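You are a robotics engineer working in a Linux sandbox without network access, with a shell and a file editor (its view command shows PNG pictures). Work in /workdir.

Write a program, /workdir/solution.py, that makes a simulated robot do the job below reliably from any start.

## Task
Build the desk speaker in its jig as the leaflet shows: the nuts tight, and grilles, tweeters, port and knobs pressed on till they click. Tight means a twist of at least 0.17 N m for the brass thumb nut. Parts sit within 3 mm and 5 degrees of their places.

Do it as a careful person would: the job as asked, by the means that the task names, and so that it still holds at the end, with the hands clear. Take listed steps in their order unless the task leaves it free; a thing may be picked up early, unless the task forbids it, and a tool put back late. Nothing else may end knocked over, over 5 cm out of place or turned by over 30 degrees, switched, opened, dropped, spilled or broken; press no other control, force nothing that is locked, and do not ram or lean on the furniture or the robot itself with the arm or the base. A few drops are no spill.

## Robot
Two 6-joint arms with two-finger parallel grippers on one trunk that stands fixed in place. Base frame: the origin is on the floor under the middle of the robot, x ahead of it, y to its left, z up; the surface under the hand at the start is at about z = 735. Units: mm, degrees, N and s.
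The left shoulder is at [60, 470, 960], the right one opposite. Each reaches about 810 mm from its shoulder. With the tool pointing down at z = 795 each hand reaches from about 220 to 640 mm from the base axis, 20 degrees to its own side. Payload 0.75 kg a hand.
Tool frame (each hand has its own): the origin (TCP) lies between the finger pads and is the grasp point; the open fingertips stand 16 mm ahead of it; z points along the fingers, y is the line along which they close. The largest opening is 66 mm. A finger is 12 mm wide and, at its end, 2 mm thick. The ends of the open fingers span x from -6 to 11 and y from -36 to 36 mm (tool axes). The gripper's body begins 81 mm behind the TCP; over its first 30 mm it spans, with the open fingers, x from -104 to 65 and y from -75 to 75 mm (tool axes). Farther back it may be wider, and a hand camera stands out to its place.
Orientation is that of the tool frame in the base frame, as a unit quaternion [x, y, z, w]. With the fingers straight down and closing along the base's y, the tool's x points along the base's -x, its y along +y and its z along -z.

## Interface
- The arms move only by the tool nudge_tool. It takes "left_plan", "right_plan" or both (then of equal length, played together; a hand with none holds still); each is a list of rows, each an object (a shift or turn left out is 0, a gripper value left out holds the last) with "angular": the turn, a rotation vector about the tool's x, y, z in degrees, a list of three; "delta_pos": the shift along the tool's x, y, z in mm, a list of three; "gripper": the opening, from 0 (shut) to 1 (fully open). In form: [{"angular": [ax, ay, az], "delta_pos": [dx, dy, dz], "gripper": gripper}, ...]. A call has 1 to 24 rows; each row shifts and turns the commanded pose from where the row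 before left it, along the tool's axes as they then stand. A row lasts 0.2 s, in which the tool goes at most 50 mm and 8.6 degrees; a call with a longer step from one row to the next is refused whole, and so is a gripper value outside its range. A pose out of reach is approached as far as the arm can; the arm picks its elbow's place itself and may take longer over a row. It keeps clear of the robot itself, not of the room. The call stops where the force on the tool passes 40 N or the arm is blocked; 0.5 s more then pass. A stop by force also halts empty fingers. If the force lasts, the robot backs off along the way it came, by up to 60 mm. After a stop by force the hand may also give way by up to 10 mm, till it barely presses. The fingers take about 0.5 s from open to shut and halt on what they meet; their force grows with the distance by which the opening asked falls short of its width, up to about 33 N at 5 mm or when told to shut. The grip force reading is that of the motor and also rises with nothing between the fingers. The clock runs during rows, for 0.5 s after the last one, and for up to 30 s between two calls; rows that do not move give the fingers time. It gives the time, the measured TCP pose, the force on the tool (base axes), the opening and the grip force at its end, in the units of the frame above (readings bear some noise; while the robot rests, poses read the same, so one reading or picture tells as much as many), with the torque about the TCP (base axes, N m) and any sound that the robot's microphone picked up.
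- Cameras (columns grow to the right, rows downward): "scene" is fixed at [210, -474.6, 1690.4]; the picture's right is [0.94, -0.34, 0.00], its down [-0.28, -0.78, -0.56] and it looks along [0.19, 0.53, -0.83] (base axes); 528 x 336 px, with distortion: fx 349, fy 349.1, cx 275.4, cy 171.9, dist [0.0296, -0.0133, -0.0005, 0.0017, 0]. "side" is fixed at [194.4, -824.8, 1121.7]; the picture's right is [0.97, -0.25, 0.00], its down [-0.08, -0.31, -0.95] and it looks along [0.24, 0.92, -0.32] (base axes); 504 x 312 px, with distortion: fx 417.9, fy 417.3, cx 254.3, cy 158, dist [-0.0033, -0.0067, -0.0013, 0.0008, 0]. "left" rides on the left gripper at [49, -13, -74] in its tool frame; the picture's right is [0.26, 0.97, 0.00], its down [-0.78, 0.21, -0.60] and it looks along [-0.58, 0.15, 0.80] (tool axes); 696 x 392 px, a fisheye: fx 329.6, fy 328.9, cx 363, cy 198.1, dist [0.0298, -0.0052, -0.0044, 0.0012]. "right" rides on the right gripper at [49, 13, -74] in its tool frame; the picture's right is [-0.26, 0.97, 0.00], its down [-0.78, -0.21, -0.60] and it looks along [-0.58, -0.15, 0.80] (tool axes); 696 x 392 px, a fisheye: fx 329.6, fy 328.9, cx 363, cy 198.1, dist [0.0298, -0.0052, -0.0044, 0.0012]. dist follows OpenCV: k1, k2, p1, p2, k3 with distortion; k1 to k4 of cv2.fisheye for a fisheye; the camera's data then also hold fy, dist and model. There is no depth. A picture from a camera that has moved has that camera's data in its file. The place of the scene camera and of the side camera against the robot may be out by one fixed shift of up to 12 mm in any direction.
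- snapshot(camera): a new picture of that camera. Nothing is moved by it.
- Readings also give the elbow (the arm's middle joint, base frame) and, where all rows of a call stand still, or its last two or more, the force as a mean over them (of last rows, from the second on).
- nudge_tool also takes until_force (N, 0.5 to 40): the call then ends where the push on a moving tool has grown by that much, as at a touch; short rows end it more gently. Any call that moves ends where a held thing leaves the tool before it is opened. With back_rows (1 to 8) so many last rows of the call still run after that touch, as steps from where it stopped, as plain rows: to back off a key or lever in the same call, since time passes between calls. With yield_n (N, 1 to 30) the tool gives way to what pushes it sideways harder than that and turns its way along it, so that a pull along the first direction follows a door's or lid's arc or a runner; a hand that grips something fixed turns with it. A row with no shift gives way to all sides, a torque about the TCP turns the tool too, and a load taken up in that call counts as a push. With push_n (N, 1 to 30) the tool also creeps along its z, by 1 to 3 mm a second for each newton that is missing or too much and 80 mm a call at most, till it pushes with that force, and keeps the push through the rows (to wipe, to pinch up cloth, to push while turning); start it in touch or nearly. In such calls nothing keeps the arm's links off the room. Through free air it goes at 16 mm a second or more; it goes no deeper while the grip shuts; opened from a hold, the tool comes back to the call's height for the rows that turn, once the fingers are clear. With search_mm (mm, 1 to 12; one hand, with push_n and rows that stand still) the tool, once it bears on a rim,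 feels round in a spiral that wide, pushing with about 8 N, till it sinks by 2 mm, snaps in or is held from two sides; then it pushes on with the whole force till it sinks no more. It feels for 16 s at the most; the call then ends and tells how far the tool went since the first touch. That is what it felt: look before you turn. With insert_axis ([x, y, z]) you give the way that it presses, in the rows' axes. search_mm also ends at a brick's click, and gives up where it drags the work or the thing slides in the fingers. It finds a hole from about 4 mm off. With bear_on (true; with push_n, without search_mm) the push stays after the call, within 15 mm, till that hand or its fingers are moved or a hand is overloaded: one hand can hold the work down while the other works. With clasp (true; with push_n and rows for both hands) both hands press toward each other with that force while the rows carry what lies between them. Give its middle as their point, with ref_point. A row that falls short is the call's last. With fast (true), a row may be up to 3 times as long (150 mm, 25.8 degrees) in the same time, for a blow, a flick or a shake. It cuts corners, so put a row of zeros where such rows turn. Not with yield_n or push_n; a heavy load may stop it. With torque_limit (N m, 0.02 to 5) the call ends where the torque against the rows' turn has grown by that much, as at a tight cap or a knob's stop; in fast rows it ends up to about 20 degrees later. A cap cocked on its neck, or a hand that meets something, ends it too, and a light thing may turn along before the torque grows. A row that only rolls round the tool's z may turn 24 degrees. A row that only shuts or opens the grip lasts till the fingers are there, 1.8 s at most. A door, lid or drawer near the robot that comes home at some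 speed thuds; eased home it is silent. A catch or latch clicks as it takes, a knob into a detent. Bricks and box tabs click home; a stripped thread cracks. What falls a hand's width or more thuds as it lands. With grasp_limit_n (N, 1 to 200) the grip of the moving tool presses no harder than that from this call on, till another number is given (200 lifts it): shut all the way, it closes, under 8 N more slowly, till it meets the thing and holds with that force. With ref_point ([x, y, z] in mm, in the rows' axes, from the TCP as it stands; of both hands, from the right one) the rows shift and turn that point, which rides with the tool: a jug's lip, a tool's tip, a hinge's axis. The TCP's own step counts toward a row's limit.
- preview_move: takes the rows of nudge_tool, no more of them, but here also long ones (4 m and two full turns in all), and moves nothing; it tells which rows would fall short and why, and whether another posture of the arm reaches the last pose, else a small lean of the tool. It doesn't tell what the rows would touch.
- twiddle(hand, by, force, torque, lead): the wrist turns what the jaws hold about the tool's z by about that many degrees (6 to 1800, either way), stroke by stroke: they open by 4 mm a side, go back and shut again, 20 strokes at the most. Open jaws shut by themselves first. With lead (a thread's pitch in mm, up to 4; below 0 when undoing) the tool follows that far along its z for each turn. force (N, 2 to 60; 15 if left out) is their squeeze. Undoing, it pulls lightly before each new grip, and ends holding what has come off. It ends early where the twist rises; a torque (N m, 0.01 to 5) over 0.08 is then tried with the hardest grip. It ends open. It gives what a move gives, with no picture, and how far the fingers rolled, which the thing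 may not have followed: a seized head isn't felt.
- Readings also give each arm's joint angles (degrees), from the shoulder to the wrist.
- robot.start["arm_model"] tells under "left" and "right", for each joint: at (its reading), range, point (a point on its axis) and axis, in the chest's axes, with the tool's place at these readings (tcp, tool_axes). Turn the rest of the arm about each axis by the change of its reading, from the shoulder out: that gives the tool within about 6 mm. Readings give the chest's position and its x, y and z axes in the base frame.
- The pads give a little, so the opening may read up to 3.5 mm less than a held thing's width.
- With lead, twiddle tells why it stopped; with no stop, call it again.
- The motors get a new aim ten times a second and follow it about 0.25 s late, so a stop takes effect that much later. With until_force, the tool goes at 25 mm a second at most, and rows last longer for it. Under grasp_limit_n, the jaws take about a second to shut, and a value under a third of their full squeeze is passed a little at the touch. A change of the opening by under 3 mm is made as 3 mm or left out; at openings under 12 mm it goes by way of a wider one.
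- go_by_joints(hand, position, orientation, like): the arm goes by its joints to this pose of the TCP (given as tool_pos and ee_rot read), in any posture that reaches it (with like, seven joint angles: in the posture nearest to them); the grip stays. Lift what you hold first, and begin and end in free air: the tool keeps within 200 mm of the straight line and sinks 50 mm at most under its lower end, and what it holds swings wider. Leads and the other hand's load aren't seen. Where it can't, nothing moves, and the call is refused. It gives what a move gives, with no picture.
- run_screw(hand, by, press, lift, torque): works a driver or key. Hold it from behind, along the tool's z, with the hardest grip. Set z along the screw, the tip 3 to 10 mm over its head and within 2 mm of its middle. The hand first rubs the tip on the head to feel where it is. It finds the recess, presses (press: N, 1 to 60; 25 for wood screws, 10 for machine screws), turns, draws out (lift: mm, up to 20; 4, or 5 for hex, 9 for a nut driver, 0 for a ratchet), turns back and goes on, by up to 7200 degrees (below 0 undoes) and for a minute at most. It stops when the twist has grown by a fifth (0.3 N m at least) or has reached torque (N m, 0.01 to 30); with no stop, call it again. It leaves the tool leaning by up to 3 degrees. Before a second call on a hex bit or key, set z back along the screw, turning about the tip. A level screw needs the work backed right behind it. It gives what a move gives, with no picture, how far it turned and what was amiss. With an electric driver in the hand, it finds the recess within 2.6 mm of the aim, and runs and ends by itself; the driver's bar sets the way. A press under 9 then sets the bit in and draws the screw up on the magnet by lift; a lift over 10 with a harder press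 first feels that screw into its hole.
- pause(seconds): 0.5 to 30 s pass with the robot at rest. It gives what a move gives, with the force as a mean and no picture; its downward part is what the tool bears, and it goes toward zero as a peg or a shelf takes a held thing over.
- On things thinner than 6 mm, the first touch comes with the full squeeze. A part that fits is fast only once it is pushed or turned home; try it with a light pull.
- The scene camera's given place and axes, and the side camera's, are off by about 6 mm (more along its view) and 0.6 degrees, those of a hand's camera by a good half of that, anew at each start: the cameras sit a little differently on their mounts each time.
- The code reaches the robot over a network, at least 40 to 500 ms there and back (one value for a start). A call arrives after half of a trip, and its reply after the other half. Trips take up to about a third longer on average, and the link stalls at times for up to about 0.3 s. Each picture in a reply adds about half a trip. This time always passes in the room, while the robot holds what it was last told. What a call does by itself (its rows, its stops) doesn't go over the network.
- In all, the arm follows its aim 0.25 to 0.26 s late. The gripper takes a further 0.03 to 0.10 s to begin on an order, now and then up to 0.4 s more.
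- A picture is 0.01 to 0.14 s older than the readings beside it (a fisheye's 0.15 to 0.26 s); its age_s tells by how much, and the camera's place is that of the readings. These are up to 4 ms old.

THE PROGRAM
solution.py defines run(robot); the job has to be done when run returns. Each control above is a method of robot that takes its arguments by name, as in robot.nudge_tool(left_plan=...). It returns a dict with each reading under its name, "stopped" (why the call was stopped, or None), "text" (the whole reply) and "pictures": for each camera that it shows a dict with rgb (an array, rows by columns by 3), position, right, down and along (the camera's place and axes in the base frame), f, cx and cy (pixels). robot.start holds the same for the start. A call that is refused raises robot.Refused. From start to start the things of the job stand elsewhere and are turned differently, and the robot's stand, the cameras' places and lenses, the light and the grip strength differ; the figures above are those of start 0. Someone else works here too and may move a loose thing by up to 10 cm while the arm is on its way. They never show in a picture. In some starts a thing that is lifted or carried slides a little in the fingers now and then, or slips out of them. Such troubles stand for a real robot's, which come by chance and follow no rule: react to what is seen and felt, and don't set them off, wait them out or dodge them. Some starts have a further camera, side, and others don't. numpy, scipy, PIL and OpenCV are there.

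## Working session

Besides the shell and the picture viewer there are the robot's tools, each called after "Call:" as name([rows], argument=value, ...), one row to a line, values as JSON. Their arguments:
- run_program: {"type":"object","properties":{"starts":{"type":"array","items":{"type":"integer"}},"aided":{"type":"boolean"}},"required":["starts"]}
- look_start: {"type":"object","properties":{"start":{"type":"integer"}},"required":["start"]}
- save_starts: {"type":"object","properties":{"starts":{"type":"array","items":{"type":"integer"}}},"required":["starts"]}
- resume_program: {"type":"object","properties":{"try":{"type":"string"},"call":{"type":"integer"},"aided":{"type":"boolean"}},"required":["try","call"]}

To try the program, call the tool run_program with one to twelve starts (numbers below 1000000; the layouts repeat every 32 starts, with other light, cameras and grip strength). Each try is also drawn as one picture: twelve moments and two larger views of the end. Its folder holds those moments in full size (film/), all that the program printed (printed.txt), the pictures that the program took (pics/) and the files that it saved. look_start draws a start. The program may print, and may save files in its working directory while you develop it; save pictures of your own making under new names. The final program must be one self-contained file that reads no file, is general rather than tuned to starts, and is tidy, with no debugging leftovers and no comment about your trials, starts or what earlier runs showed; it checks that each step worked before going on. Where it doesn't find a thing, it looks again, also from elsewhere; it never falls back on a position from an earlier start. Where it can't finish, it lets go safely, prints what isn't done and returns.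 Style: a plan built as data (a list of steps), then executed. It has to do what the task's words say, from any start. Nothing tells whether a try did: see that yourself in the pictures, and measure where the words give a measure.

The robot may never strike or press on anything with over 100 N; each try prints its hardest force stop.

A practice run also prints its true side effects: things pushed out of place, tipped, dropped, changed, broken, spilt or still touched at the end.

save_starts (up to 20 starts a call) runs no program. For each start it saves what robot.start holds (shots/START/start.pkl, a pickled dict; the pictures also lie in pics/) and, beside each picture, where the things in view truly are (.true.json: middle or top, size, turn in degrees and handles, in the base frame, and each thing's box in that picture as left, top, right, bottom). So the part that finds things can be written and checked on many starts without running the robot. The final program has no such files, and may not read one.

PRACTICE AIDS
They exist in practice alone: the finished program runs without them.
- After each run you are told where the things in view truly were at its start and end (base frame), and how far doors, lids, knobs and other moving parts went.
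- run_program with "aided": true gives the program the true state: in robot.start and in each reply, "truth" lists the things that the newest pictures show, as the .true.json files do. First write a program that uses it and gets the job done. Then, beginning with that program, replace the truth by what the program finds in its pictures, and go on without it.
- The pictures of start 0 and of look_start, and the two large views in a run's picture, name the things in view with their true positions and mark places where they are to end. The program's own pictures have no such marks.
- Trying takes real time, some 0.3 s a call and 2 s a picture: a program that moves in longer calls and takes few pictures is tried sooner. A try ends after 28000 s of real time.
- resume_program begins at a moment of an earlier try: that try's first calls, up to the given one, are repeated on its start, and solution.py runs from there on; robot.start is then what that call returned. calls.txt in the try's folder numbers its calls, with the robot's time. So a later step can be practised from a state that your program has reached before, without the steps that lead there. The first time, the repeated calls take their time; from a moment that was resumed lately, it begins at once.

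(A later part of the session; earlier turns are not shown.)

```bash
cd /workdir/src; cat j_move.py k_hand.py
```

```text
# ---------------------------------------------------------------------------------------------
# Getting about, and looking
# ---------------------------------------------------------------------------------------------

LOOK_BACK = 58.0
# How a part may sit otherwise in the grip, as twists in tool axes: as it was taken and after a slide, by its crispness.
GRIP_LEEWAYS = {True: ([1.2, 0.5, 1.2, 0.8, 1.0, 0.8], [4.0, 0.8, 5.0, 2.0, 9.0, 2.0]),
                False: ([3.0, 0.5, 1.2, 0.4, 1.0, 0.4], [4.0, 0.6, 4.0, 0.4, 9.0, 0.4])}
SLIDES = [(0, 0, 0, 0, 0, 0), (0, 0, 4, 0, 0, 0), (4, 0, 0, 0, 0, 0), (-4, 0, 0, 0, 0, 0), (0, 0, 0, 0, 7, 0), (0, 0, 0, 0, -7, 0)]
SWING_LEEWAY = [0.6, 0.4, 0.6, 0.4, 8.0, 0.4]
# How a part may sit otherwise in its seat, as twists in the base's axes.
SEAT_LEEWAYS = {DIVIDER: [1, 0.5, 6, 0.4, 3, 0.4], PAD: [3, 3, 0.7, 0.3, 0.3, 3]}


def covariance(T, leeway):
    """A leeway that is given in a pose's axes, as a covariance in the base's."""
    axes = np.kron(np.eye(2), T[:3, :3])
    return axes @ np.diag(np.square(leeway)) @ axes.T


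def station(side, x, y, z, yaw=0.0, pitch=0.0):
    """A pose of the left hand, or its mirror image for the right one."""
    return pose((x, MIRROR[side] * y, z), pointing(MIRROR[side] * yaw, pitch))


def parking(side):
    return station(side, 330, 430, 1000)


def vantage(side, point, height, turn):
    """A pose from which a hand's camera looks down on a point of the table, clear of the robot's body."""
    bearing = np.degrees(np.arctan2(*(point[:2] - SHOULDER[side][:2])[::-1])) + turn
    x, y = point[:2] - 0.4 * height * rot_z(bearing)[:2, 0]
    return pose((max(x, TRUNK_FRONT + 100), y, TABLE + height), pointing(bearing, -5))


def overlook(part, hold):
    """A pose behind the grasp from which the whole of the part shows between the open fingers, a divider's face too."""
    kind = part.kind
    along = apply(inv(hold.G), kind.shape.rigid_edges[:, :3])[:, 0]
    back = np.clip(max(along.mean() + 10, along.max() - 22), 0, 55)
    aside = -40 * MIRROR[hold.side] * (kind is DIVIDER)
    return part.T @ hold.G @ pose((back, aside, hold.grip.point[2] - kind.height - LOOK_BACK))


class Scout:
    """Moves the hands over the bench and keeps track of where things are."""

    def __init__(self, robot):
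        self.arms = Arms(robot)
        self.calibration = self.arms.calibration
        self.bench = Bench(self.calibration)
        self.hold = None

    def travel(self, side, goal, part=None, opening=None, rest=3):
        """Takes a hand, with the part that it may hold, over everything on the way to a pose."""
        arms, relief = self.arms, self.bench.relief(part)
        other = SIDES[1 - SIDES.index(side)]
        if distance(arms.tool(other), parking(other)) > 40 and distance(goal, parking(side)) > 1:
            self.travel(other, parking(other), rest=0)
        points = hand_points(side, arms.width(side) if opening is None else max(opening, arms.width(side)))
        droop = np.zeros(len(points))
        if part:
            load = apply(inv(self.hold.G), part.kind.shape.rigid_edges[:, :3])
            points, droop = np.vstack([points, load]), np.r_[droop, 4 + 0.12 * np.linalg.norm(load - PINCH, axis=1)]
        start = arms.tool(side)
        samples = [arms.path(side, start, goal)(s) for s in np.linspace(0, 1, 30)]
        wanting = [relief.depths(apply(T, points) - droop[:, None] * UP)[-1] + 14 for T in samples]
        level = max([T[2, 3] + more for T, more in zip(samples, wanting) if more > 0], default=0)
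        if level > start[2, 3] + 2:
            arms.rise(side, level - start[2, 3], 20)
        arms.anchor(side)
        start, above = arms.tool(side), lifted(goal, max(0, level - goal[2, 3]))
        path, last = arms.path(side, start, above), level < goal[2, 3] + 2
        allowed = [relief.overreach(apply(T, points)) for T in (start, above)]

        def clear_of_stands(s):
            excess = relief.overreach(apply(path(s), points)) - np.interp(s, (0, 1), allowed)
            return shifted(path(s), np.array([-max(excess, 0), 0, 0]))

        if not (arms.follow(side, clear_of_stands, TRAVEL, opening, rest * last)
                and (last or arms.go(side, goal, 20, rest=rest))):
            raise Trouble(f"the {side} arm was stopped on its way")

    def survey(self):
        """Finds the cameras' mounts, the cabinet and the kit's parts."""
        arms, bench, pictures = self.arms, self.bench, {side: [] for side in SIDES}
        for side in SIDES:
            arms.anchor(side)
        for left, right, wanted in ((290, 290, True), (480, 100, True), (290, 290, False), (100, 480, True)):
            arms.go_both({"left": station("left", 350, left, 1035, 0, -14),
                          "right": station("right", 350, right, 1035, 0, -14)}, rest=3)
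            for side in SIDES * wanted:
                pictures[side].append(arms.snapshot(side))
        for side in SIDES:
            self.calibration.mount[side] = find_mount([arms.robot.start["pictures"][side], *pictures[side]], arms.given[side])
        views = [arms.look(side, picture) for side in SIDES for picture in pictures[side]]
        if not bench.find_cabinet(views):
            raise Trouble("the cabinet is not in sight")
        for side in SIDES:
            x, y = bench.cabinet[:2, 3] * (1, MIRROR[side])
            self.travel(side, station(side, x + 30, y + 215, 985, -80))
            views.append(arms.look(side))
        bench.calibrate(views)
        bench.find_parts(views)
        trace("calibration", self.calibration.x)
        trace("lacking", [kind.name for kind in bench.lacking()])

    def look_for(self, kind, near=None):
        """Looks for a part of a kind about a place, and then all over the bench."""
        grid = [self.bench.cabinet[:3, 3] + (x, y, 0) for x in (-150, 50) for y in range(-440, 441, 220)]
        if near is not None:
            grid = [near, near] + sorted(grid, key=lambda point: np.linalg.norm(point - near))
        for count, point in enumerate(grid):
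            side = min(SIDES, key=lambda side: np.linalg.norm(point - SHOULDER[side]))
            self.arms.rise(side, max(0, TABLE + 130 - self.arms.tool(side)[2, 3]), 20)
            self.travel(side, vantage(side, point, 170, 35 * MIRROR[side] * (count % 2)), opening=FULL_OPENING)
            view = self.arms.look(side)
            part = self.bench.find_stray(view, kind, point)
            trace("look for", kind.name, point, bool(part), part and part.T[:3, 3])
            trace_fit("stray", view, self.bench.others()[-1:] * bool(part))
            if part:
                return part
        raise Trouble(f"no {kind.name} is to be seen")

    def sight(self, view, part, radius, leeway):
        """Finds a standing part near where it was. Tells whether the picture shows it there."""
        kind, others, T = part.kind, self.bench.things(part) + self.bench.fixtures, part.T
        leeway = [leeway, leeway, 2.5, 0.5, 0.5, 0.01 if kind.round else leeway]
        fit = view.search(kind.shape, T, leeway, apply(T, kind.middle), radius, others)
        score = quality(view, kind, fit, others) if fit.count else 0.0
        trace("sight", kind.name, fit.share, fit.count, score, twist_between(T, fit.T, T[:3, 3]))
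        trace_fit("sight", view, [(kind.shape, fit.T)], others)
        if score < 0.38:
            return False
        ray = apply(fit.T, kind.level * UP) - view.eye
        higher = (fit.T - T)[2, 3]
        part.T = shifted(fit.T, ray / ray[2] * (0.6 * kind.crisp * np.clip(higher, -4, 4) - higher))
        return True

    def see_held(self, view, part):
        """Finds how the part sits in the fingers."""
        hold, kind = self.hold, part.kind
        shape = pad_shape(self.arms.width(hold.side) + 0.75) if kind is PAD else kind.shape
        T, pads = view.tool @ inv(hold.G), apply(view.tool, PINCH)
        axes = np.kron(np.eye(2), view.tool[:3, :3])
        tight, loose = (covariance(view.tool, leeway) for leeway in GRIP_LEEWAYS[kind.crisp])
        best = max(Fit(T, share=0.3), view.fit(shape, T, tight, pads, (), (8, 5, 3, 2)), key=lambda fit: fit.share)
        slid = max((view.fit(shape, twisted(T, axes @ twist, pads), loose, pads, (), (12, 8, 5, 3, 2), T) for twist in SLIDES),
                   key=lambda fit: fit.share)
        trace("held", kind.name, best.share, best.count, axes.T @ twist_between(T, best.T, pads),
              slid.share, axes.T @ twist_between(T, slid.T, pads))
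        best = slid if slid.share > best.share + 0.12 else best
        trace_fit("held", view, [(shape, best.T)])
        hold.G, part.T = inv(best.T) @ view.tool, best.T

    def see_swing(self, view, part, cabinet):
        """Finds how far a part that is part way into the cabinet has swung about the fingers' pads."""
        shape, others = part.kind.shape, [(self.bench.host, cabinet)]
        T, pads = view.tool @ inv(self.hold.G), apply(view.tool, PINCH)
        leeway = covariance(view.tool, SWING_LEEWAY)
        best = max((view.fit(shape, turned(T, rot(angle * view.tool[:3, 1]), pads), leeway, pads, others, (8, 5, 3, 2), T)
                    for angle in range(-12, 13, 3)), key=lambda fit: fit.share)
        trace("swing", best.share, best.count, twist_between(T, best.T, pads))
        trace_fit("swing", view, [(shape, best.T)], others)
        self.hold.G, part.T = inv(best.T) @ view.tool, best.T

    def see_host(self, view, *without):
        """Finds the cabinet in a picture. Gives the fit, or None."""
        shape, T, others = self.bench.host, self.bench.cabinet, self.bench.others(*without)
        fit = view.search(shape, T, [3, 3, 2.5, 0.7, 0.7, 1.0], apply(view.tool, TIP), 20, others)
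        trace("host", fit.share, fit.count, twist_between(T, fit.T, apply(view.tool, TIP)))
        trace_fit("host", view, [(shape, fit.T)] + [
            pair for pair in others if np.linalg.norm(pair[1][:3, 3] - apply(view.tool, TIP)) < 90], others)
        return fit if fit.share > 0.35 and fit.count > 20 else None

    def see_seated(self, view, part, seat):
        """Finds a part about a pose in the cabinet's axes. Gives that pose and the part's as they show, or None."""
        kind, believed = part.kind, self.bench.cabinet
        host = kind is not BAFFLE and self.see_host(view, part)
        cabinet = host.T if host else believed
        others = [(shape, cabinet @ inv(believed) @ T) for shape, T in self.bench.things(part)]
        T = cabinet @ seat
        middle = apply(T, kind.middle)
        leeway = np.array(SEAT_LEEWAYS.get(kind, [3, 3, 4, 3, 3, 0.01 if kind.round else 3]))
        fit = view.fit(kind.shape, T, leeway, middle, others, (8, 5, 3, 2))
        if kind is DIVIDER:
            wedged = [view.fit(kind.shape, twisted(T, np.array([0, 0, height, 0, tilt, 0]), middle), leeway,
                               middle + height * UP, others, (12, 8, 5, 3, 2))
                      for height in range(6, 55, 6) for tilt in (0, -5, 5)]
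            best = max((fit, *wedged), key=lambda fit: fit.share * fit.count * ((fit.T - T)[2, 3] > -4))
            fit = best if best.share > fit.share + 0.08 or (fit.T - T)[2, 3] < -4 else fit
        elif fit.share < 0.6:
            wider = view.search(kind.shape, T, leeway * (2, 2, 1, 1, 1, 2), middle, 30, others)
            fit = wider if wider.share > fit.share + 0.1 else fit
        score = quality(view, kind, fit, others) if fit.count else 0.0
        trace("seated", kind.name, fit.share, fit.count, score, twist_between(T, fit.T, middle))
        trace_fit("seated", view, [(kind.shape, fit.T)], others)
        if score < 0.2:
            return None
        part.T = believed @ inv(cabinet) @ fit.T
        return T, fit.T



# ---------------------------------------------------------------------------------------------
# Taking a part, and feeling it into its seat
# ---------------------------------------------------------------------------------------------

CAUGHT = 2.4  # a part that stays this far above where it was sent has caught on something
SCRUB_FORCE, SCRUB_DRAG = 2.6, 2.0
WALL_FORCE = 0.35
LONGEST_DESCENT = 24.0  # of the open fingers, before it is checked that nothing is in their way
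PRESSED_IN = 1.8  # by this much the readings take a hand to be too low after it has pressed
LANES = (0, 1.5, 0, -1.5, -3, -1, 1, 3, 1, -2)


class Handler(Scout):
    @property
    def held(self):
        """The pose of the held part."""
        return self.arms.tool(self.hold.side) @ inv(self.hold.G)

    @property
    def foot(self):
        """The middle of the held part's underside, in tool axes."""
        return inv(self.hold.G)[:3, 3]

    def height_over(self, T):
        return (self.held - T)[2, 3]

    def felt(self, target):
        """The target, shifted level to under the held part."""
        return shifted(target, (self.held - target)[:3, 3] * (1, 1, 0))

    def carry(self, T, speed, rest=2):
        self.arms.go(self.hold.side, T @ self.hold.G, speed, rest=rest)

    def settle(self, T):
        """Brings the held part over a pose more closely than one move does."""
        aim = T
        for _ in range(4):
            self.carry(aim, CREEP)
            miss = (T - self.held)[:3, 3] * (1, 1, 0)
            trace("settle", twist_between(T, self.held, T[:3, 3]))
            if np.linalg.norm(miss) < 0.6:
                return
            aim = shifted(aim, 0.4 * miss)

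    def grasp(self, part, hold, goal):
        """Brings the open fingers down to a pose and shuts them on the part. Tells whether they hold it."""
        arms, kind, side, width = self.arms, part.kind, hold.side, hold.grip.width
        clear = (arms.tool(side) - goal)[2, 3]
        for height in np.linspace(clear, 0, int(clear / LONGEST_DESCENT) + 2)[1:]:
            arms.go(side, lifted(goal, height), 2 * CREEP, rest=2)
            miss = (inv(lifted(goal, height)) @ arms.tool(side))[:3, 3]
            trace("down", miss)
            if miss[2] < (-6 if height else -4):
                arms.rise(side, clear - height + 7)
                return False
        arms.play(Motion(arms, side).grip(0), grasp_limit_n=kind.squeeze)
        trace("shut", arms.width(side), arms.reply[side + "_grip_force"], (inv(goal) @ arms.tool(side))[:3, 3])
        if not 0.6 * width < arms.width(side) < width + 3:
            self.open_and_rise(side, max(width, arms.width(side)) + RELEASE_SLACK, clear + 7)
            return False
        self.hold, hold.G = hold, hold.G @ pose(miss * (1, 0, 1))
        arms.load[side], arms.gripped[side] = (kind.weight, apply(inv(hold.G), kind.middle)), arms.width(side)
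        return True

    def pick(self, part, leg):
        arms, hold, kind, side = self.arms, leg.hold, part.kind, leg.hold.side
        part.T = part.T @ leg.first_turn
        self.travel(side, overlook(part, hold), opening=FULL_OPENING)
        if not self.sight(arms.look(side), part, 30, 6.0):
            raise Lost("it is not where it was")
        above = lifted(part.T @ hold.G, kind.height - hold.grip.point[2] + 8)
        arms.go(side, above, GENTLE, opening=hold.grip.width + PICK_SLACK, rest=3)
        if kind.round and not self.sight(arms.look(side), part, 10, 2.0):
            raise Lost("it is not where it was")
        if not self.grasp(part, hold, part.T @ hold.G):
            self.bench.awkward.append(part.T @ hold.G)
            raise Lost("the fingers did not get hold of it")
        hold.G, hold.planned = leg.last_turn @ hold.G, leg.last_turn @ hold.planned
        arms.rise(side, 25)

    def open_and_rise(self, side, opening, height):
        """Eases off whatever the hand bears, opens it and lifts it clear."""
        arms = self.arms
        arms.unload(side)
        here = arms.tool(side)
        motion = Motion(arms, side).to(here).rest(1).grip(opening)
        arms.play(motion.through(sum(paced(arms.path(side, here, lifted(here, height)), GENTLE), [])))

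    def let_go(self, part):
        hold, part.T, self.hold = self.hold, self.held, None
        top = max(part.T[2, 3] + part.kind.height, self.bench.relief(part).top_under(part.T[:3, 3]))
        self.open_and_rise(hold.side, hold.grip.width + RELEASE_SLACK,
                           top + 10 - apply(self.arms.tool(hold.side), TIP)[2])

    def feed(self, target, floor, free=()):
        """Lowers the held part by steps to a height over a pose, with long ones through the free heights.

        Tells whether it got there without catching."""
        while True:
            height = self.height_over(target)
            stride = min(14, height - free[0]) if free and free[0] + 4.5 < height < free[1] else 4.5
            height = max(floor, height - stride)
            self.carry(lifted(target, height), max(CREEP, stride / 2))
            trace("feed", height, twist_between(target, self.held, target[:3, 3]))
            if self.height_over(target) > height + CAUGHT:
                return False
            if height == floor:
                return True

    def scrub(self, target, radius, lanes=LANES):
        """Rubs the held part about on what it has caught on. Tells whether it sank.

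        The arm is stiff only toward its shoulder, so the strokes go that way while their lane drifts aside."""
        side, caught = self.hold.side, self.height_over(target)
        self.arms.play(Motion(self.arms, side).to(lifted(target, caught) @ self.hold.G, -SCRUB_FORCE * UP, self.foot).rest(2))
        trace("lean", twist_between(target, self.held, target[:3, 3]))
        if self.height_over(target) < caught - 2:
            return True
        out = unit((target[:3, 3] - SHOULDER[side]) * (1, 1, 0))
        aside = np.cross(UP, out)
        lane, bias = (self.held - target)[:3, 3] @ aside, 0.0
        for count, goal in enumerate(lanes):
            motion = Motion(self.arms, side)
            turn = upright(0, 0, 0, np.degrees(1.2 / radius) * np.sin(2.4 * count) if radius else 0)
            for row in range(9):
                way = (-1) ** (count + row // 3)
                swing = way * (2 * (row % 3) - 1) / 3 * (1.6 + 0.12 * count)
                T = shifted(target, swing * out + (bias + lane + (goal - lane) * (row + 1) / 9) * aside + caught * UP)
                motion.to(T @ turn @ self.hold.G, way * SCRUB_DRAG * out - SCRUB_FORCE * UP, self.foot)
            self.arms.play(motion)
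            offset = (self.held - target)[:3, 3]
            trace("scrub", goal, offset @ aside, offset @ out, offset[2], twist_between(target, self.held, target[:3, 3])[3:])
            if offset[2] < caught - 2:
                return True
            lane, bias = goal, np.clip(bias + 0.6 * (goal - offset @ aside), -4, 4)
        return False

    def work_down(self, kind, target, floor, enough, free=()):
        """Feeds the held part down, scrubbing where it catches above the height that is enough.

        Gives the pose that it then is over, or None where it doesn't go on."""
        for _ in range(6):
            if self.feed(target, floor, free) or self.height_over(target) <= enough:
                return target
            if not self.scrub(target, 0 if kind.round else kind.radius, () if kind is DIVIDER else LANES):
                break
            target = self.felt(target)
        return None

    def line_up(self, part, step):
        """Brings the held part to just over its first touch. Gives the pose that it is to be let go at, as seen."""
        seen = None
        for _ in range(4):
            view = self.arms.look(self.hold.side)
            self.see_held(view, part)
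            fit = self.see_host(view)
            if fit and (seen is None or fit.count > seen.count / 2):
                seen = fit
            if seen is None:
                raise Trouble("the cabinet does not show")
            ready = lifted(seen.T @ step.release @ step.slant.pose(), step.entry + 6)
            miss = twist_between(self.held, ready, ready[:3, 3])
            trace("line up", miss)
            if np.linalg.norm(miss[:2]) < 3 and -8 < miss[2] < 2.5 and np.linalg.norm(miss[3:]) < 2.0:
                break
            self.carry(ready, GENTLE, rest=3)
        return seen.T @ step.release

    def dip(self, part, step, target):
        """Puts the part's lowest corner in, brings that up to the walls, and rights the part about it.

        Gives the seat's pose as felt, or None where the corner doesn't go in."""
        slant, depth = step.slant, step.entry - step.slant.depth
        if slant is SQUARE:
            return target
        if self.work_down(part.kind, target @ slant.pose(), depth, depth + CAUGHT) is None:
            return None
        off_wall = unit(target[:3, :3] @ slant.shift)
        aside = np.cross(UP, off_wall)
        target = shifted(target, apply(self.held - target @ slant.pose(), slant.corner) @ aside * aside)
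        trace("corner in", twist_between(target @ slant.pose(), self.held, apply(target, slant.corner) + depth * UP))
        poses = [lifted(target @ slant.pose(*shares), depth) @ self.hold.G for shares in slant.righting]
        self.arms.play(Motion(self.arms, self.hold.side).through(poses, -WALL_FORCE * off_wall, self.foot).rest(2))
        trace("dipped", twist_between(target, self.held, target[:3, 3] + depth * UP))
        return self.felt(target)

    def insert(self, part, step):
        """Works the held part down into its seat, with a new look for each try. Gives the seat's pose."""
        for _ in range(3):
            aimed = self.line_up(part, step)
            target = self.dip(part, step, aimed)
            if target is not None:
                target = self.work_down(part.kind, target, -2.0, min(6.5, 0.55 * step.entry), (8, step.entry - 7))
            if target is not None:
                return target
            self.back_out(aimed, step)
        raise Trouble("it does not go in")

    def back_out(self, target, step):
        self.arms.rise(self.hold.side, step.entry + 12 - self.height_over(target), 2 * CREEP, rest=3)

    def square(self, part):
        """Levels a divider in the grip, and feels how far it stands out, by pressing its edge on the cabinet's end wall."""
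        hold, side = self.hold, self.hold.side
        hold.G = turned(hold.G, hold.planned[:3, :3] @ hold.G[:3, :3].T, apply(hold.G, PINCH))
        wall = self.bench.cabinet @ pose((0, MIRROR[side] * END_WALL, RIM))
        self.travel(side, lifted(wall, 18) @ hold.G, part)
        self.feed(wall, -16.0, (6, 30))
        self.arms.press(side, (9,), PINCH)
        trace("squared", twist_between(wall, self.held, wall[:3, 3]))
        if abs(self.height_over(wall)) < 18:
            hold.G = lifted(hold.G, self.height_over(wall) + PRESSED_IN)
        self.arms.rise(side, 20)
```

```bash
cd /workdir/src; cat l_work.py m_run.py
```

```text
# ---------------------------------------------------------------------------------------------
# Fixing the parts
# ---------------------------------------------------------------------------------------------

GRIP_PRESSES, TIP_PRESSES = (11, 17), (14, 22, 28, 33)
RUNNING_PINCH = 2.2  # by this much the opening falls short of a nut while it runs freely
THREAD_LEAD = 0.85
BEARING_TWIST, LEAST_TWIST, TIGHT_TWIST = 0.1, 0.23, 0.31
SLOT_AIMS = (0, 2, -2, 4, -4)
FAR_END_LOW = pose(R=rot_y(1))  # pushed near its other end, a divider can't jam that way round
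PAD_TOP, PAD_SLACKS = 22.5, (1.6, 1.7, 1.9, 2.2, 2.5)
MOST_TRIES = 9


def sits(kind, seat, T, slack, most_turn=5.0):
    """Whether a part at T counts as in its seat, as far as one picture can tell."""
    twist = twist_between(seat, T, apply(seat, kind.middle))
    aside, turn, tilt = (np.linalg.norm(twist[axes]) for axes in ([0, 1], [3, 4, 5], [3, 4]))
    return aside < slack and abs(twist[2]) < 3.7 and turn < most_turn and np.radians(tilt) * kind.radius < 5


class Builder(Handler):
    def set_down(self, part, step):
        self.see_held(self.arms.look(self.hold.side), part)
        target = self.bench.cabinet @ step.seat
        self.feed(target, -3.5, (4, 40))
        self.let_go(part)
        part.T = upright(*part.T[:2, 3], target[2, 3], yaw_of(part.T))

    def check(self, part, step, hold):
        """Looks at a part that has been let go. Gives its seat's pose and its own as they show."""
        part.T, hold.G = self.bench.cabinet @ step.seat, hold.planned
        self.travel(hold.side, overlook(part, hold), opening=FULL_OPENING)
        seen = self.see_seated(self.arms.look(hold.side), part, step.seat)
        if seen is None:
            raise Lost("it is not in its seat")
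        return seen

    def leave(self, part, step):
        """Lets the part go, and makes sure that it sits in its seat."""
        hold = self.hold
        self.let_go(part)
        if not sits(part.kind, *self.check(part, step, hold), step.slack):
            raise Trouble("it sits askew")

    def lay_in(self, part, step):
        self.insert(part, step)
        self.leave(part, step)

    def bed_down(self, part, step):
        """Lays a pad in. Nothing guides it, so it is shifted by its top till it lies true."""
        hold, lean = self.hold, step.release[:3, :3]
        self.settle(self.insert(part, step))
        self.let_go(part)
        for slack in PAD_SLACKS:
            seat, T = self.check(part, step, hold)
            if sits(PAD, seat, T, slack, 3.5):
                return
            hold.G = lifted(hold.planned, PAD_TOP - hold.grip.point[2])
            goal = turned(T @ hold.G, lean, apply(T @ hold.G, TIP))
            self.arms.go(hold.side, lifted(goal, 14), GENTLE, opening=hold.grip.width + RELEASE_SLACK + 0.5, rest=2)
            if self.grasp(part, hold, goal):
                self.arms.rise(hold.side, 4.5, CREEP)
                self.settle(seat @ pose((0, 0, 4.5), lean))
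                self.let_go(part)
        raise Trouble("it sits askew")

    def enter_slots(self, part, step, aimed):
        """Gets a divider's ends into their slots, the near one first. Gives how many are in, and the seat's pose."""
        target = self.dip(part, step, aimed)
        if target is None:
            return 0, aimed
        if not self.feed(target, step.entry - 17):
            return 1, target
        self.see_swing(self.arms.look(self.hold.side), part, target @ inv(step.seat))
        far_end = apply(inv(target) @ self.held, -step.slant.corner)
        trace("far end", far_end)
        return 1 + (far_end[2] < step.entry - 9), target

    def slide_in(self, part, step):
        """Slides a divider down its slots. It is levelled anew after a slide or a catch, and aimed otherwise."""
        hold, catches = self.hold, [0, 0]
        for _ in range(MOST_TRIES):
            known, aimed = hold.G, self.line_up(part, step)
            slide = twist_between(known, hold.G, apply(known, PINCH))
            if abs(slide[2]) < 3.5 and abs(slide[4]) < 2.5:
                near, far = (SLOT_AIMS[count % len(SLOT_AIMS)] for count in catches)
                aim = turned(pose((0, near, 0)), rot_z(np.degrees(far / part.kind.size[0])), step.slant.corner)
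                ends, target = self.enter_slots(part, step, aimed @ aim)
                if ends == 2:
                    self.work_down(part.kind, target @ FAR_END_LOW, -2.0, 8, (8, step.entry - 22))
                    trace("slide from", self.height_over(target))
                    return self.leave(part, step)
                catches[ends] += 1
                trace("catches", catches)
                self.back_out(aimed, step)
            self.square(part)
            self.travel(hold.side, step.approach(self.bench.cabinet) @ hold.G, part)
        raise Trouble("it does not go in")

    def click_in(self, part, step):
        """Pushes the part home in the grip, or else with the fingertips on its rim."""
        arms, side = self.arms, self.hold.side
        snaps = arms.snaps
        self.insert(part, step)
        R = arms.tool(side)[:3, :3]
        corner = TIP + np.array([TIP_HALF_WIDTH * np.clip(-R[2, 0] / 0.1, -1, 1), 0, 0])
        top = pose(apply(self.held, part.kind.level * UP) - R @ corner, R)
        snapped = arms.snaps > snaps or arms.press(side, GRIP_PRESSES, self.foot)
        self.let_go(part)
        if snapped:
            return
        trace("unsnapped", arms.play(Motion(arms, side).rest(2)), self.see_seated(arms.look(side), part, step.seat))
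        for _ in range(2):
            arms.go(side, lifted(top, 5), GENTLE, opening=part.kind.rim, rest=1)
            arms.go(side, lifted(top, -2.5), CREEP, rest=1)
            trace("on top", twist_between(top, arms.tool(side), apply(top, corner)), arms.width(side))
            snapped = arms.press(side, TIP_PRESSES, corner)
            arms.rise(side, 15)
            arms.anchor(side)
            if snapped:
                return
        raise Trouble("it does not click")

    def swing(self, motion, T, start, end, force=NO_FORCE):
        """Adds the rows that turn the hand clockwise about a nut at T, from one angle to another."""
        def path(s):
            return T @ upright(0, 0, 0, -start - s * (end - start)) @ self.hold.G
        speed = 22 - 0.2 * abs(self.hold.pitch)
        return motion.through(sum(paced(path, TRAVEL, speed), []), force, self.foot)

    def start_thread(self, part, step):
        """Turns the nut on its stud till it stands a light pull. Gives its seat's pose."""
        arms, side, stroke = self.arms, self.hold.side, self.hold.stroke
        for _ in range(3):
            target = self.line_up(part, step)
            self.feed(target, 0)
            self.scrub(target, 0, LANES[:1])
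            height = self.height_over(target)
            arms.play(self.swing(Motion(arms, side, True), lifted(target, height), 0, stroke, -SCRUB_FORCE * UP).rest(2))
            trace("first stroke", stroke, twist_between(target, self.held, target[:3, 3]), arms.twist(side))
            before = self.held
            self.carry(lifted(before, 7), CREEP)
            trace("pulled", self.height_over(before))
            if self.height_over(before) < 3.5:
                self.carry(before, CREEP)
                return self.felt(target)
            self.back_out(target, step)
            arms.play(self.swing(Motion(arms, side, True), lifted(target, step.entry + 14), stroke, 0).rest(3))
        raise Trouble("its thread does not catch")

    def regrip(self, T, angle):
        """Opens the fingers and turns them back round the nut, by way of the free air after a stop."""
        arms, side, opening = self.arms, self.hold.side, self.hold.grip.width + PICK_SLACK
        if not arms.anchored[side]:
            arms.play(Motion(arms, side).grip(opening))
            arms.rise(side, 20)
            arms.anchor(side)
            self.carry(lifted(T, 20), TRAVEL)
            self.carry(T, 2 * CREEP, rest=3)
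        else:
            arms.play(self.swing(Motion(arms, side, True).grip(opening), T, angle, 0).rest(2))

    def tighten(self, T, idle):
        """Turns the nut on by small steps in the hardest grip, as long as it may be bearing.

        idle: the twist that the wrist reads on a free nut. Gives the angle, and the most twist beyond that."""
        arms, side, stroke = self.arms, self.hold.side, self.hold.stroke
        arms.play(Motion(arms, side).grip(0))
        angle, twist, most = 0.0, 0.0, 0.0
        while arms.anchored[side] and most < TIGHT_TWIST and angle < (stroke if most > BEARING_TWIST else min(50, stroke)):
            angle += 4 if twist > BEARING_TWIST else 10
            if arms.play(Motion(arms, side).to(T @ upright(0, 0, 0, -angle) @ self.hold.G).rest(1)):
                twist = arms.twist(side) - idle
            most = max(most, twist)
            trace("tighten", angle, arms.twist(side) - idle, twist_between(T, self.held, T[:3, 3]), arms.width(side))
        return angle, most

    def screw_on(self, part, step):
        """Runs the nut down stroke by stroke in a light grip. Near the end each stroke begins by tightening.

        Where the fingers slip before the full twist, the least one will do once three strokes have reached it."""
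        arms, hold, side, stroke = self.arms, self.hold, self.hold.side, self.hold.stroke
        seat, angle, idle, twists = self.start_thread(part, step), stroke, [], []
        height, hold.G = self.height_over(seat), hold.planned
        arms.unload(side)
        for count in range(5000 // stroke):
            self.regrip(lifted(seat, height), angle)
            if count % (450 // stroke) == 0:
                seen = self.see_seated(arms.look(side), part, lifted(step.seat, height))
                height = np.clip(height + (0.7 * (seen[1] - seen[0])[2, 3] if seen else 0), 0, step.entry)
            T, angle, twist = lifted(seat, height), 0, 0
            if len(idle) > 2 and (height < 2 or count * stroke > 2600):
                angle, twist = self.tighten(T, np.median(idle))
            twists.append(twist)
            if twist >= TIGHT_TWIST or np.sum(np.array(twists) >= LEAST_TWIST) >= 3:
                return self.let_go(part)
            if angle < stroke and arms.anchored[side]:
                motion = Motion(arms, side, True).grip(hold.grip.width - RUNNING_PINCH)
                if arms.play(self.swing(motion, T, angle, stroke).rest(2)):
                    idle.append(arms.twist(side))
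                angle = stroke
                trace("stroke", height, arms.twist(side), twist_between(seat, self.held, seat[:3, 3]), arms.width(side))
            height = max(0, height - THREAD_LEAD * stroke / 360)
        self.let_go(part)
        raise Trouble("it does not get tight")

    def choose(self, step, parts):
        """The part that suits a step best, and its first carry."""
        seat = self.bench.cabinet @ step.seat
        part, leg = min(((part, Planner(self.bench, part).first_leg(step)) for part in parts),
                        key=lambda pair: pair[1].cost + distance(pair[0].T, seat) / 300)
        if leg.hold is None:
            raise Trouble(f"the {step.kind.name} is out of reach")
        trace("LEG", step.kind.name, leg.cost, leg.step.finish, leg.hold.side, leg.hold.pitch, leg.hold.stroke, part.T[:3, 3],
              yaw_and_tilt(part.T @ leg.first_turn @ leg.hold.G)[0], (self.bench.cabinet @ leg.step.seat)[:3, 3],
              yaw_and_tilt(self.bench.cabinet @ leg.step.release @ leg.last_turn @ leg.hold.G)[0])
        return part, leg

    def put_back(self, part, T):
        """Takes the held part back to where it was picked up."""
        self.travel(self.hold.side, lifted(T, 25) @ self.hold.G, part)
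        self.see_held(self.arms.look(self.hold.side), part)
        self.work_down(part.kind, T, -3.5, 6)
        self.let_go(part)
        part.T = T

    def put_down(self):
        """Lowers what a hand may still hold till it rests, and lets it go there."""
        if self.hold:
            self.feed(shifted(self.held, -self.height_over(upright(0, 0, TABLE)) * UP), -3.5)
            hold, self.hold = self.hold, None
            self.open_and_rise(hold.side, hold.grip.width + RELEASE_SLACK, 40)

    def attempt(self, part, leg):
        """One carry. A part that doesn't go in is put back."""
        self.pick(part, leg)
        source = part.T @ inv(leg.last_turn)
        try:
            self.travel(leg.hold.side, leg.step.approach(self.bench.cabinet) @ leg.hold.G, part)
            getattr(self, leg.step.finish)(part, leg.step)
        except Lost:
            raise
        except Trouble:
            if self.hold:
                self.bench.awkward.append(self.bench.cabinet @ leg.step.release @ leg.hold.planned)
                self.put_back(part, source)
            raise

    def recover(self, part):
        """Finds a part again that is no longer where it was thought to be."""
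        near = (self.held if self.hold else part.T)[:3, 3]
        if self.hold and self.arms.gripped[self.hold.side]:
            with suppress(Lost):
                self.put_down()
        self.hold = None
        self.bench.parts.remove(part)
        return self.look_for(part.kind, near)

    def fit(self, step):
        """Does one step of the plan, trying again with the same part where something goes wrong."""
        parts, self.bench.awkward = self.bench.loose(step.kind) or [self.look_for(step.kind)], []
        for _ in range(MOST_TRIES):
            part, leg = self.choose(step, parts)
            parts = [part]
            try:
                self.attempt(part, leg)
                if leg.step is step:
                    return self.bench.mark_fitted(part, step.seat)
            except Trouble as trouble:
                trace("LOST" if isinstance(trouble, Lost) else "TROUBLE", step.kind.name, trouble)
                if isinstance(trouble, Lost) or self.hold:
                    parts = [self.recover(part)]
        raise Trouble(f"the {step.kind.name} could not be fitted")

    def withdraw(self):
        """Takes both hands clear."""
        with suppress(Trouble):
            self.put_down()
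        for side in SIDES:
            with suppress(Trouble):
                self.travel(side, parking(side), rest=0)


# ---------------------------------------------------------------------------------------------
# The plan, in the leaflet's order
# ---------------------------------------------------------------------------------------------

# The fingers have room beside the battery only while they lean away from the near wall.
LEANING = Slant((18.5, 0, 0), (0, 15, 0), (-0.7, 0, 0))
# A pad is let fall the last bit, from a hand that leans away from the divider.
PAD_RELEASES = {s: Slant((0, 0, 0), (-4 * s, 0, 0), (0, 0, 12)) for s in SIGNS}
TO_THE_WALL = [(1, 0.5), (1, 0), (1, -0.2), (0.85, -0.2), (0.7, -0.3)]
BATTERY_CORNER = Slant((18.5, 33, 0), (-4, 0, 0), (-2, -3, 0), 5,
                       TO_THE_WALL + [(0.55, -0.4), (0.4, -0.5), (0.2, -0.5), (0, -0.5)])
# A divider's far end swings to and fro as it comes down, to find its slot.
DIVIDER_CORNER = Slant((-60.4, 0, 0), (0, -8, 0), (2.5, 0, 0), 11,
                       TO_THE_WALL + [(0.6 - 0.6 * row / 16, -0.6, 2 * np.sin(row * np.pi / 4)) for row in range(17)])

PLAN = [
    Step(BATTERY, (-26, 0, FLOOR), 7.5, "lay_in", release=LEANING, slant=BATTERY_CORNER, hover=(0, 0, 28)),
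    Step(AMPLIFIER, (31, 0, FLOOR), 9.0, "lay_in", hover=(-3, 0, 28)),
    Step(DIVIDER, (0, -42, FLOOR), 61.0, "slide_in", slant=DIVIDER_CORNER, stop=(0, 42, FLOOR)),
    Step(DIVIDER, (0, 42, FLOOR), 61.0, "slide_in", slant=DIVIDER_CORNER),
    *[Step(PAD, (0, s * 84.5, FLOOR), 49.0, "bed_down", release=PAD_RELEASES[s]) for s in (-1, 1)],
    Step(BAFFLE, (0, 0, RIM), 20.0, "lay_in", hover=(36, 0, 9), slack=8),
    *[Step(NUT, (x, y, FACE), 8.3, "screw_on", hover=(0, 0, 22)) for x, y in STUDS],
    *[Step(DRIVER, (-18, y, FACE - 21), 21.0, "lay_in") for y in (78, -78)],
    *[Step(GRILLE, (-18, y, FACE), 9.0, "click_in") for y in (78, -78)],
    Step(PORT, (-26, 0, FACE - 35.4), 35.4, "click_in"),
    *[Step(TWEETER, (38, y, FACE - 10.5), 10.5, "click_in") for y in (78, -78)],
    *[Step(KNOB, (39, y, FACE + 1), 10.0, "click_in") for y in (16, -16)],
]


def run(robot):
    builder, left = Builder(robot), list(PLAN)
    try:
        builder.survey()
        while left:
            builder.fit(left[0])
            left.pop(0)
    except Trouble as trouble:
        print(f"Stopped: {trouble}. Not fitted: {', '.join(step.kind.name for step in left)}.")
    builder.withdraw()
```

```bash
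cd /workdir/tmp; cat ed.py; cat t16.py; cat r2.py; cat devtail.py; cat build.py; cat fitsdb.py
```

```text
def sub(f,a,b):
    f='/workdir/src/'+f+'.py'; s=open(f).read(); assert s.count(a)==1,(f,a,s.count(a)); open(f,'w').write(s.replace(a,b))
def block(f,a,b,new):
    f='/workdir/src/'+f+'.py'; s=open(f).read(); assert s.count(a)==1,(f,a,s.count(a)); i=s.index(a); j=s.index(b,i+1) if b else len(s); open(f,'w').write(s[:i]+new+s[j:])
from fitsdb import *
F=[f for f in fits('015_start18') if f['fit']=='stray'][:3]
for f in F:
    v=view_of(f); print(f['call'],v.gains,v.eye)
    region=np.array([360.7,-73.1])[:,None]+(-150,150)
    c=candidates(v,AMPLIFIER,region)
    print([(round(s,2),T[:2,3].round(),round(yaw_of(T))) for s,T in c])
    print([(round(s,2),T[:2,3].round(),round(yaw_of(T))) for s,T in sightings(v,AMPLIFIER,region,[])])
    plan=Plan(v,TABLE+1.6,region,1.5); inner=17
    g=colour_gap(cv2.blur(plan.image,(inner,inner))*v.gains,AMPLIFIER.colour); print('gap',g[95:106:2,95:106:2].round(1)[2], (cv2.blur(plan.image,(inner,inner))*v.gains)[100,100])
    print(max(plan.outline_scores(AMPLIFIER.size,y)[92:108,92:108].max() for y in range(0,180,8)))
exec(open('/workdir/tmp/dev.py').read())
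def bench_at(x,y,steps):
    cal=Calibration(); cal.x[24:]=x,y,0; b=Bench(cal)
    for i in steps:
        p=Part(PLAN[i].kind,b.cabinet@PLAN[i].seat); b.parts.append(p); b.mark_fitted(p,PLAN[i].seat)
    return b
CABS=[(430,80),(480,-70),(480,-20),(480,30),(480,80),(480,130),(530,30),(530,80),(530,130)]
if __name__=='__main__':
  for i in map(int,sys.argv[1].split(',')):
    st=PLAN[i]
    for x,y in CABS:
        b=bench_at(x,y,range(i)); part=Part(st.kind,upright(300,300,TABLE)); P=Planner(b,part)
        holds=[Hold(s,g,t) for s in SIDES for g in st.kind.grips for t in g.turns]; tb=P.giving(holds,st)
        out=[]
        for s in SIDES:
            hs=sorted((h for h in tb if h.side==s),key=lambda h:tb[h][0])
            if hs:
                h=hs[0]; T=b.cabinet@st.release@tb[h][1]@h.G
                out.append('%s %.1f p%d g%s yaw%.0f str%.0f st%d d%s'%(s[0],tb[h][0],h.pitch,h.grip.point.astype(int).tolist(),yaw_and_tilt(T)[0],stretch(s,T),h.stroke,np.round(P.relief.depths(apply(T,P.points[s,RELEASE_SLACK]))).astype(int).tolist()))
        print(i,st.kind.name,(x,y),' | '.join(out))


# ---- development only ----
import pickle as _pickle, traceback as _traceback, time as _time
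np.set_printoptions(suppress=True, precision=2, linewidth=250)
_LOG, _STATE = [], {"calls": 0, "time": 0.0, "file": None}


def _short(x):
    if isinstance(x, (float, np.floating)): return "%.2f" % x
    if isinstance(x, np.ndarray): return "[" + " ".join("%.1f" % v if abs(v) >= 10 else "%.2f" % v for v in x.ravel()) + "]"
    if isinstance(x, tuple): return "(" + " ".join(map(_short, x)) + ")"
    return str(x)


def trace(*a):
    if _STATE["file"] is None: _STATE["file"] = open("trace.txt", "w")
    print("%d %.0fs" % (_STATE["calls"], _STATE["time"]), *map(_short, a), file=_STATE["file"], flush=True)


def trace_fit(tag, view, things, others=()):
    im = (255 * (np.clip(view.image, 0, 255) / 255.) ** .8 * np.where(view.free, 1, .8)[..., None]).astype(np.uint8)[..., ::-1]
    z = cv2.warpAffine(im, np.array([[2, 0, 0], [0, 2, 0]], float), (1392, 784), flags=cv2.INTER_CUBIC)
    for sh, T in things:
        rows, st = sh.seen(view, T, [o for o in others if o[1] is not T], most=5000)
        if not len(rows): continue
        px, n = view.normals(apply(T, rows[:, :3]), rows[:, 3:6] @ T[:3, :3].T); off, m = view.edge_offsets(px, n, st, 2)
        for p, o, k in zip(px, off, m):
            cv2.circle(z, tuple(np.rint(p * 32).astype(int)), 18, (0, 255, 0) if abs(o) < 1 and k > .02 else (255, 0, 255), -1, cv2.LINE_AA, 4)
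    cv2.imwrite("o%04d_%s.jpg" % (_STATE["calls"], tag), z, [cv2.IMWRITE_JPEG_QUALITY, 85])
    _LOG.append(dict(fit=tag, call=_STATE["calls"], side=view.side, q=view.q, cam=view.T, tool=view.tool, poses=[T for _, T in things]))


class _Proxy:
    def __init__(self, robot):
        self._robot, self.start, self.Refused = robot, robot.start, robot.Refused
        _LOG.append(dict(start=self._slim(robot.start)))

    @staticmethod
    def _slim(r):
        r = dict(r)
        if r.get("pictures"): r["pictures"] = {c: {k: v for k, v in p.items() if k != "rgb"} for c, p in r["pictures"].items()}
        return r

    def __getattr__(self, name):
        def call(**kw):
            _STATE["calls"] += 1
            if _STATE["time"] > _STATE.get("limit", 4000): raise RuntimeError("time limit")
            try: r = getattr(self._robot, name)(**kw)
            except self.Refused as e:
                trace("REFUSED", name, str(e)[:200]); _LOG.append(dict(name=name, kw=kw, refused=str(e))); raise
            _STATE["time"] = r.get("time", _STATE["time"])
            _LOG.append(dict(name=name, kw=kw, reply=self._slim(r)))
            odd = [l for l in r["text"].split("\n") if l and not (l.startswith(("left_", "right_", "chest", "time", "stops so far")) or "joints allow" in l)]
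            if name != "snapshot" and (odd or r.get("stopped")): trace("SAID", name, r.get("stopped"), " | ".join(odd)[:420])
            return r
        return call


def _variant_short():
    _STATE["limit"] = 900


def _variant_shallow():
    DIVIDER.grips = DIVIDER.grips[1:]


def _run(robot):
    builder = Builder(robot)
    builder.survey()
    for step in PLAN:
        try:
            builder.fit(step)
        except Trouble as trouble:
            print(trouble); trace("FAILED", step.kind.name, trouble)
            with suppress(Trouble): builder.put_down()
    builder.withdraw()


def run(robot):
    global PLAN
    key = tuple(round(v) for v in robot.start["left_tool_pos"])
    near = [k for k in _STEPS if np.abs(np.subtract(k, key)).max() < 3] or [k for k in _STEPS if k == (0, 0, 0)]
    if near:
        PLAN = [PLAN[i] for i in _STEPS[near[0]][0]]
        for name in _STEPS[near[0]][1]: globals()['_variant_' + name]()
    began = _time.time()
    try: _run(_Proxy(robot))
    except Exception: print(_traceback.format_exc()[-900:])
    finally:
        print("robot %.0f s, real %.0f s, %d calls" % (_STATE["time"], _time.time() - began, _STATE["calls"]))
        _pickle.dump(_LOG, open("log.pkl", "wb"))
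"""build.py [final] [start:steps ...]"""
import sys,glob,pickle,re,ast
src=''.join(open(f).read() for f in sorted(glob.glob('/workdir/src/[a-z]_*.py')))
if sys.argv[1:2]==['final']:
    lines=src.split('\n'); drop=set()
    for n in ast.walk(ast.parse(src)):
        if isinstance(n,ast.Expr) and isinstance(n.value,ast.Call) and getattr(n.value.func,'id','').startswith('trace'): drop|=set(range(n.lineno-1,n.end_lineno))
    src='\n'.join(l for i,l in enumerate(lines) if i not in drop)
else:
    steps={}
    for a in sys.argv[1:]:
        s,l,*v=a.split(':'); st=pickle.load(open(f'/workdir/shots/{s}/start.pkl','rb')) if s!='x' else {'left_tool_pos':(0,0,0)}
        steps[tuple(round(v) for v in st['left_tool_pos'])]=([int(i) for i in l.split(',') if i] if l!='all' else list(range(20)),v)
    src+=open('/workdir/tmp/devtail.py').read()+f'\n\n_STEPS = {steps}\n'
compile(src,'solution.py','exec'); open('/workdir/solution.py','w').write(src)
from dev import *
import os,re
def fits(run):
    """every traced fit of a run with its picture"""
    L=pickle.load(open(f'/workdir/runs/{run}/log.pkl','rb')); files=sorted(f for f in glob.glob(f'/workdir/runs/{run}/pics/*.png') if not os.path.basename(f).startswith('000'))
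    tr={}
    for l in open(f'/workdir/runs/{run}/trace.txt'):
        w=l.split()
        if w[2] in('sight','check','held'): tr[(int(w[0]),w[2])]=w[3]
    k=-1; out=[]; width={}
    for l in L:
        if l.get('name')=='snapshot' and 'reply' in l: k+=1
        if 'reply' in l: width.update({h:l['reply'][h+'_width'] for h in SIDES if h+'_width' in l['reply']})
        if 'fit' in l: out.append(dict(l,run=run,file=files[k],width=width[l['side']],name=tr.get((l['call'],l['fit'] if l['fit']!='host' else 'held'))))
    return out
def view_of(f):
    v=View(loadpic(f['file']),f['cam']); v.tool=f['tool']
    for c in finger_pieces(f['width']): v.hide(apply(f['tool'],c))
    v.gains=white_balance(v); return v
def crop(f,T,z,half,size=330,things=None):
    v=view_of(f); c=v.project(apply(T,(0,0,z))); r=max(12,half*329/np.linalg.norm(apply(T,(0,0,z))-v.eye)); s=size/2/r
    if things: im=overlay(v,things,s,(c[0]-r,c[1]-r,c[0]+r+1,c[1]+r+1))[:size,:size]
    else:
        im=(255*(loadpic(f['file'])['rgb']/255.)**.75).astype(np.uint8)[...,::-1]
        im=cv2.warpAffine(im,np.array([[s,0,-(c[0]-r)*s],[0,s,-(c[1]-r)*s]]),(size,size),flags=cv2.INTER_CUBIC)
    im=np.ascontiguousarray(im); cv2.putText(im,'%s %d %s'%(f['run'][4:].replace('start',''),f['call'],f['fit']),(3,12),0,.42,(0,255,255),1); return im
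R8=[f'008_start{s}' for s in (0,16,5,9,23,2)]
```

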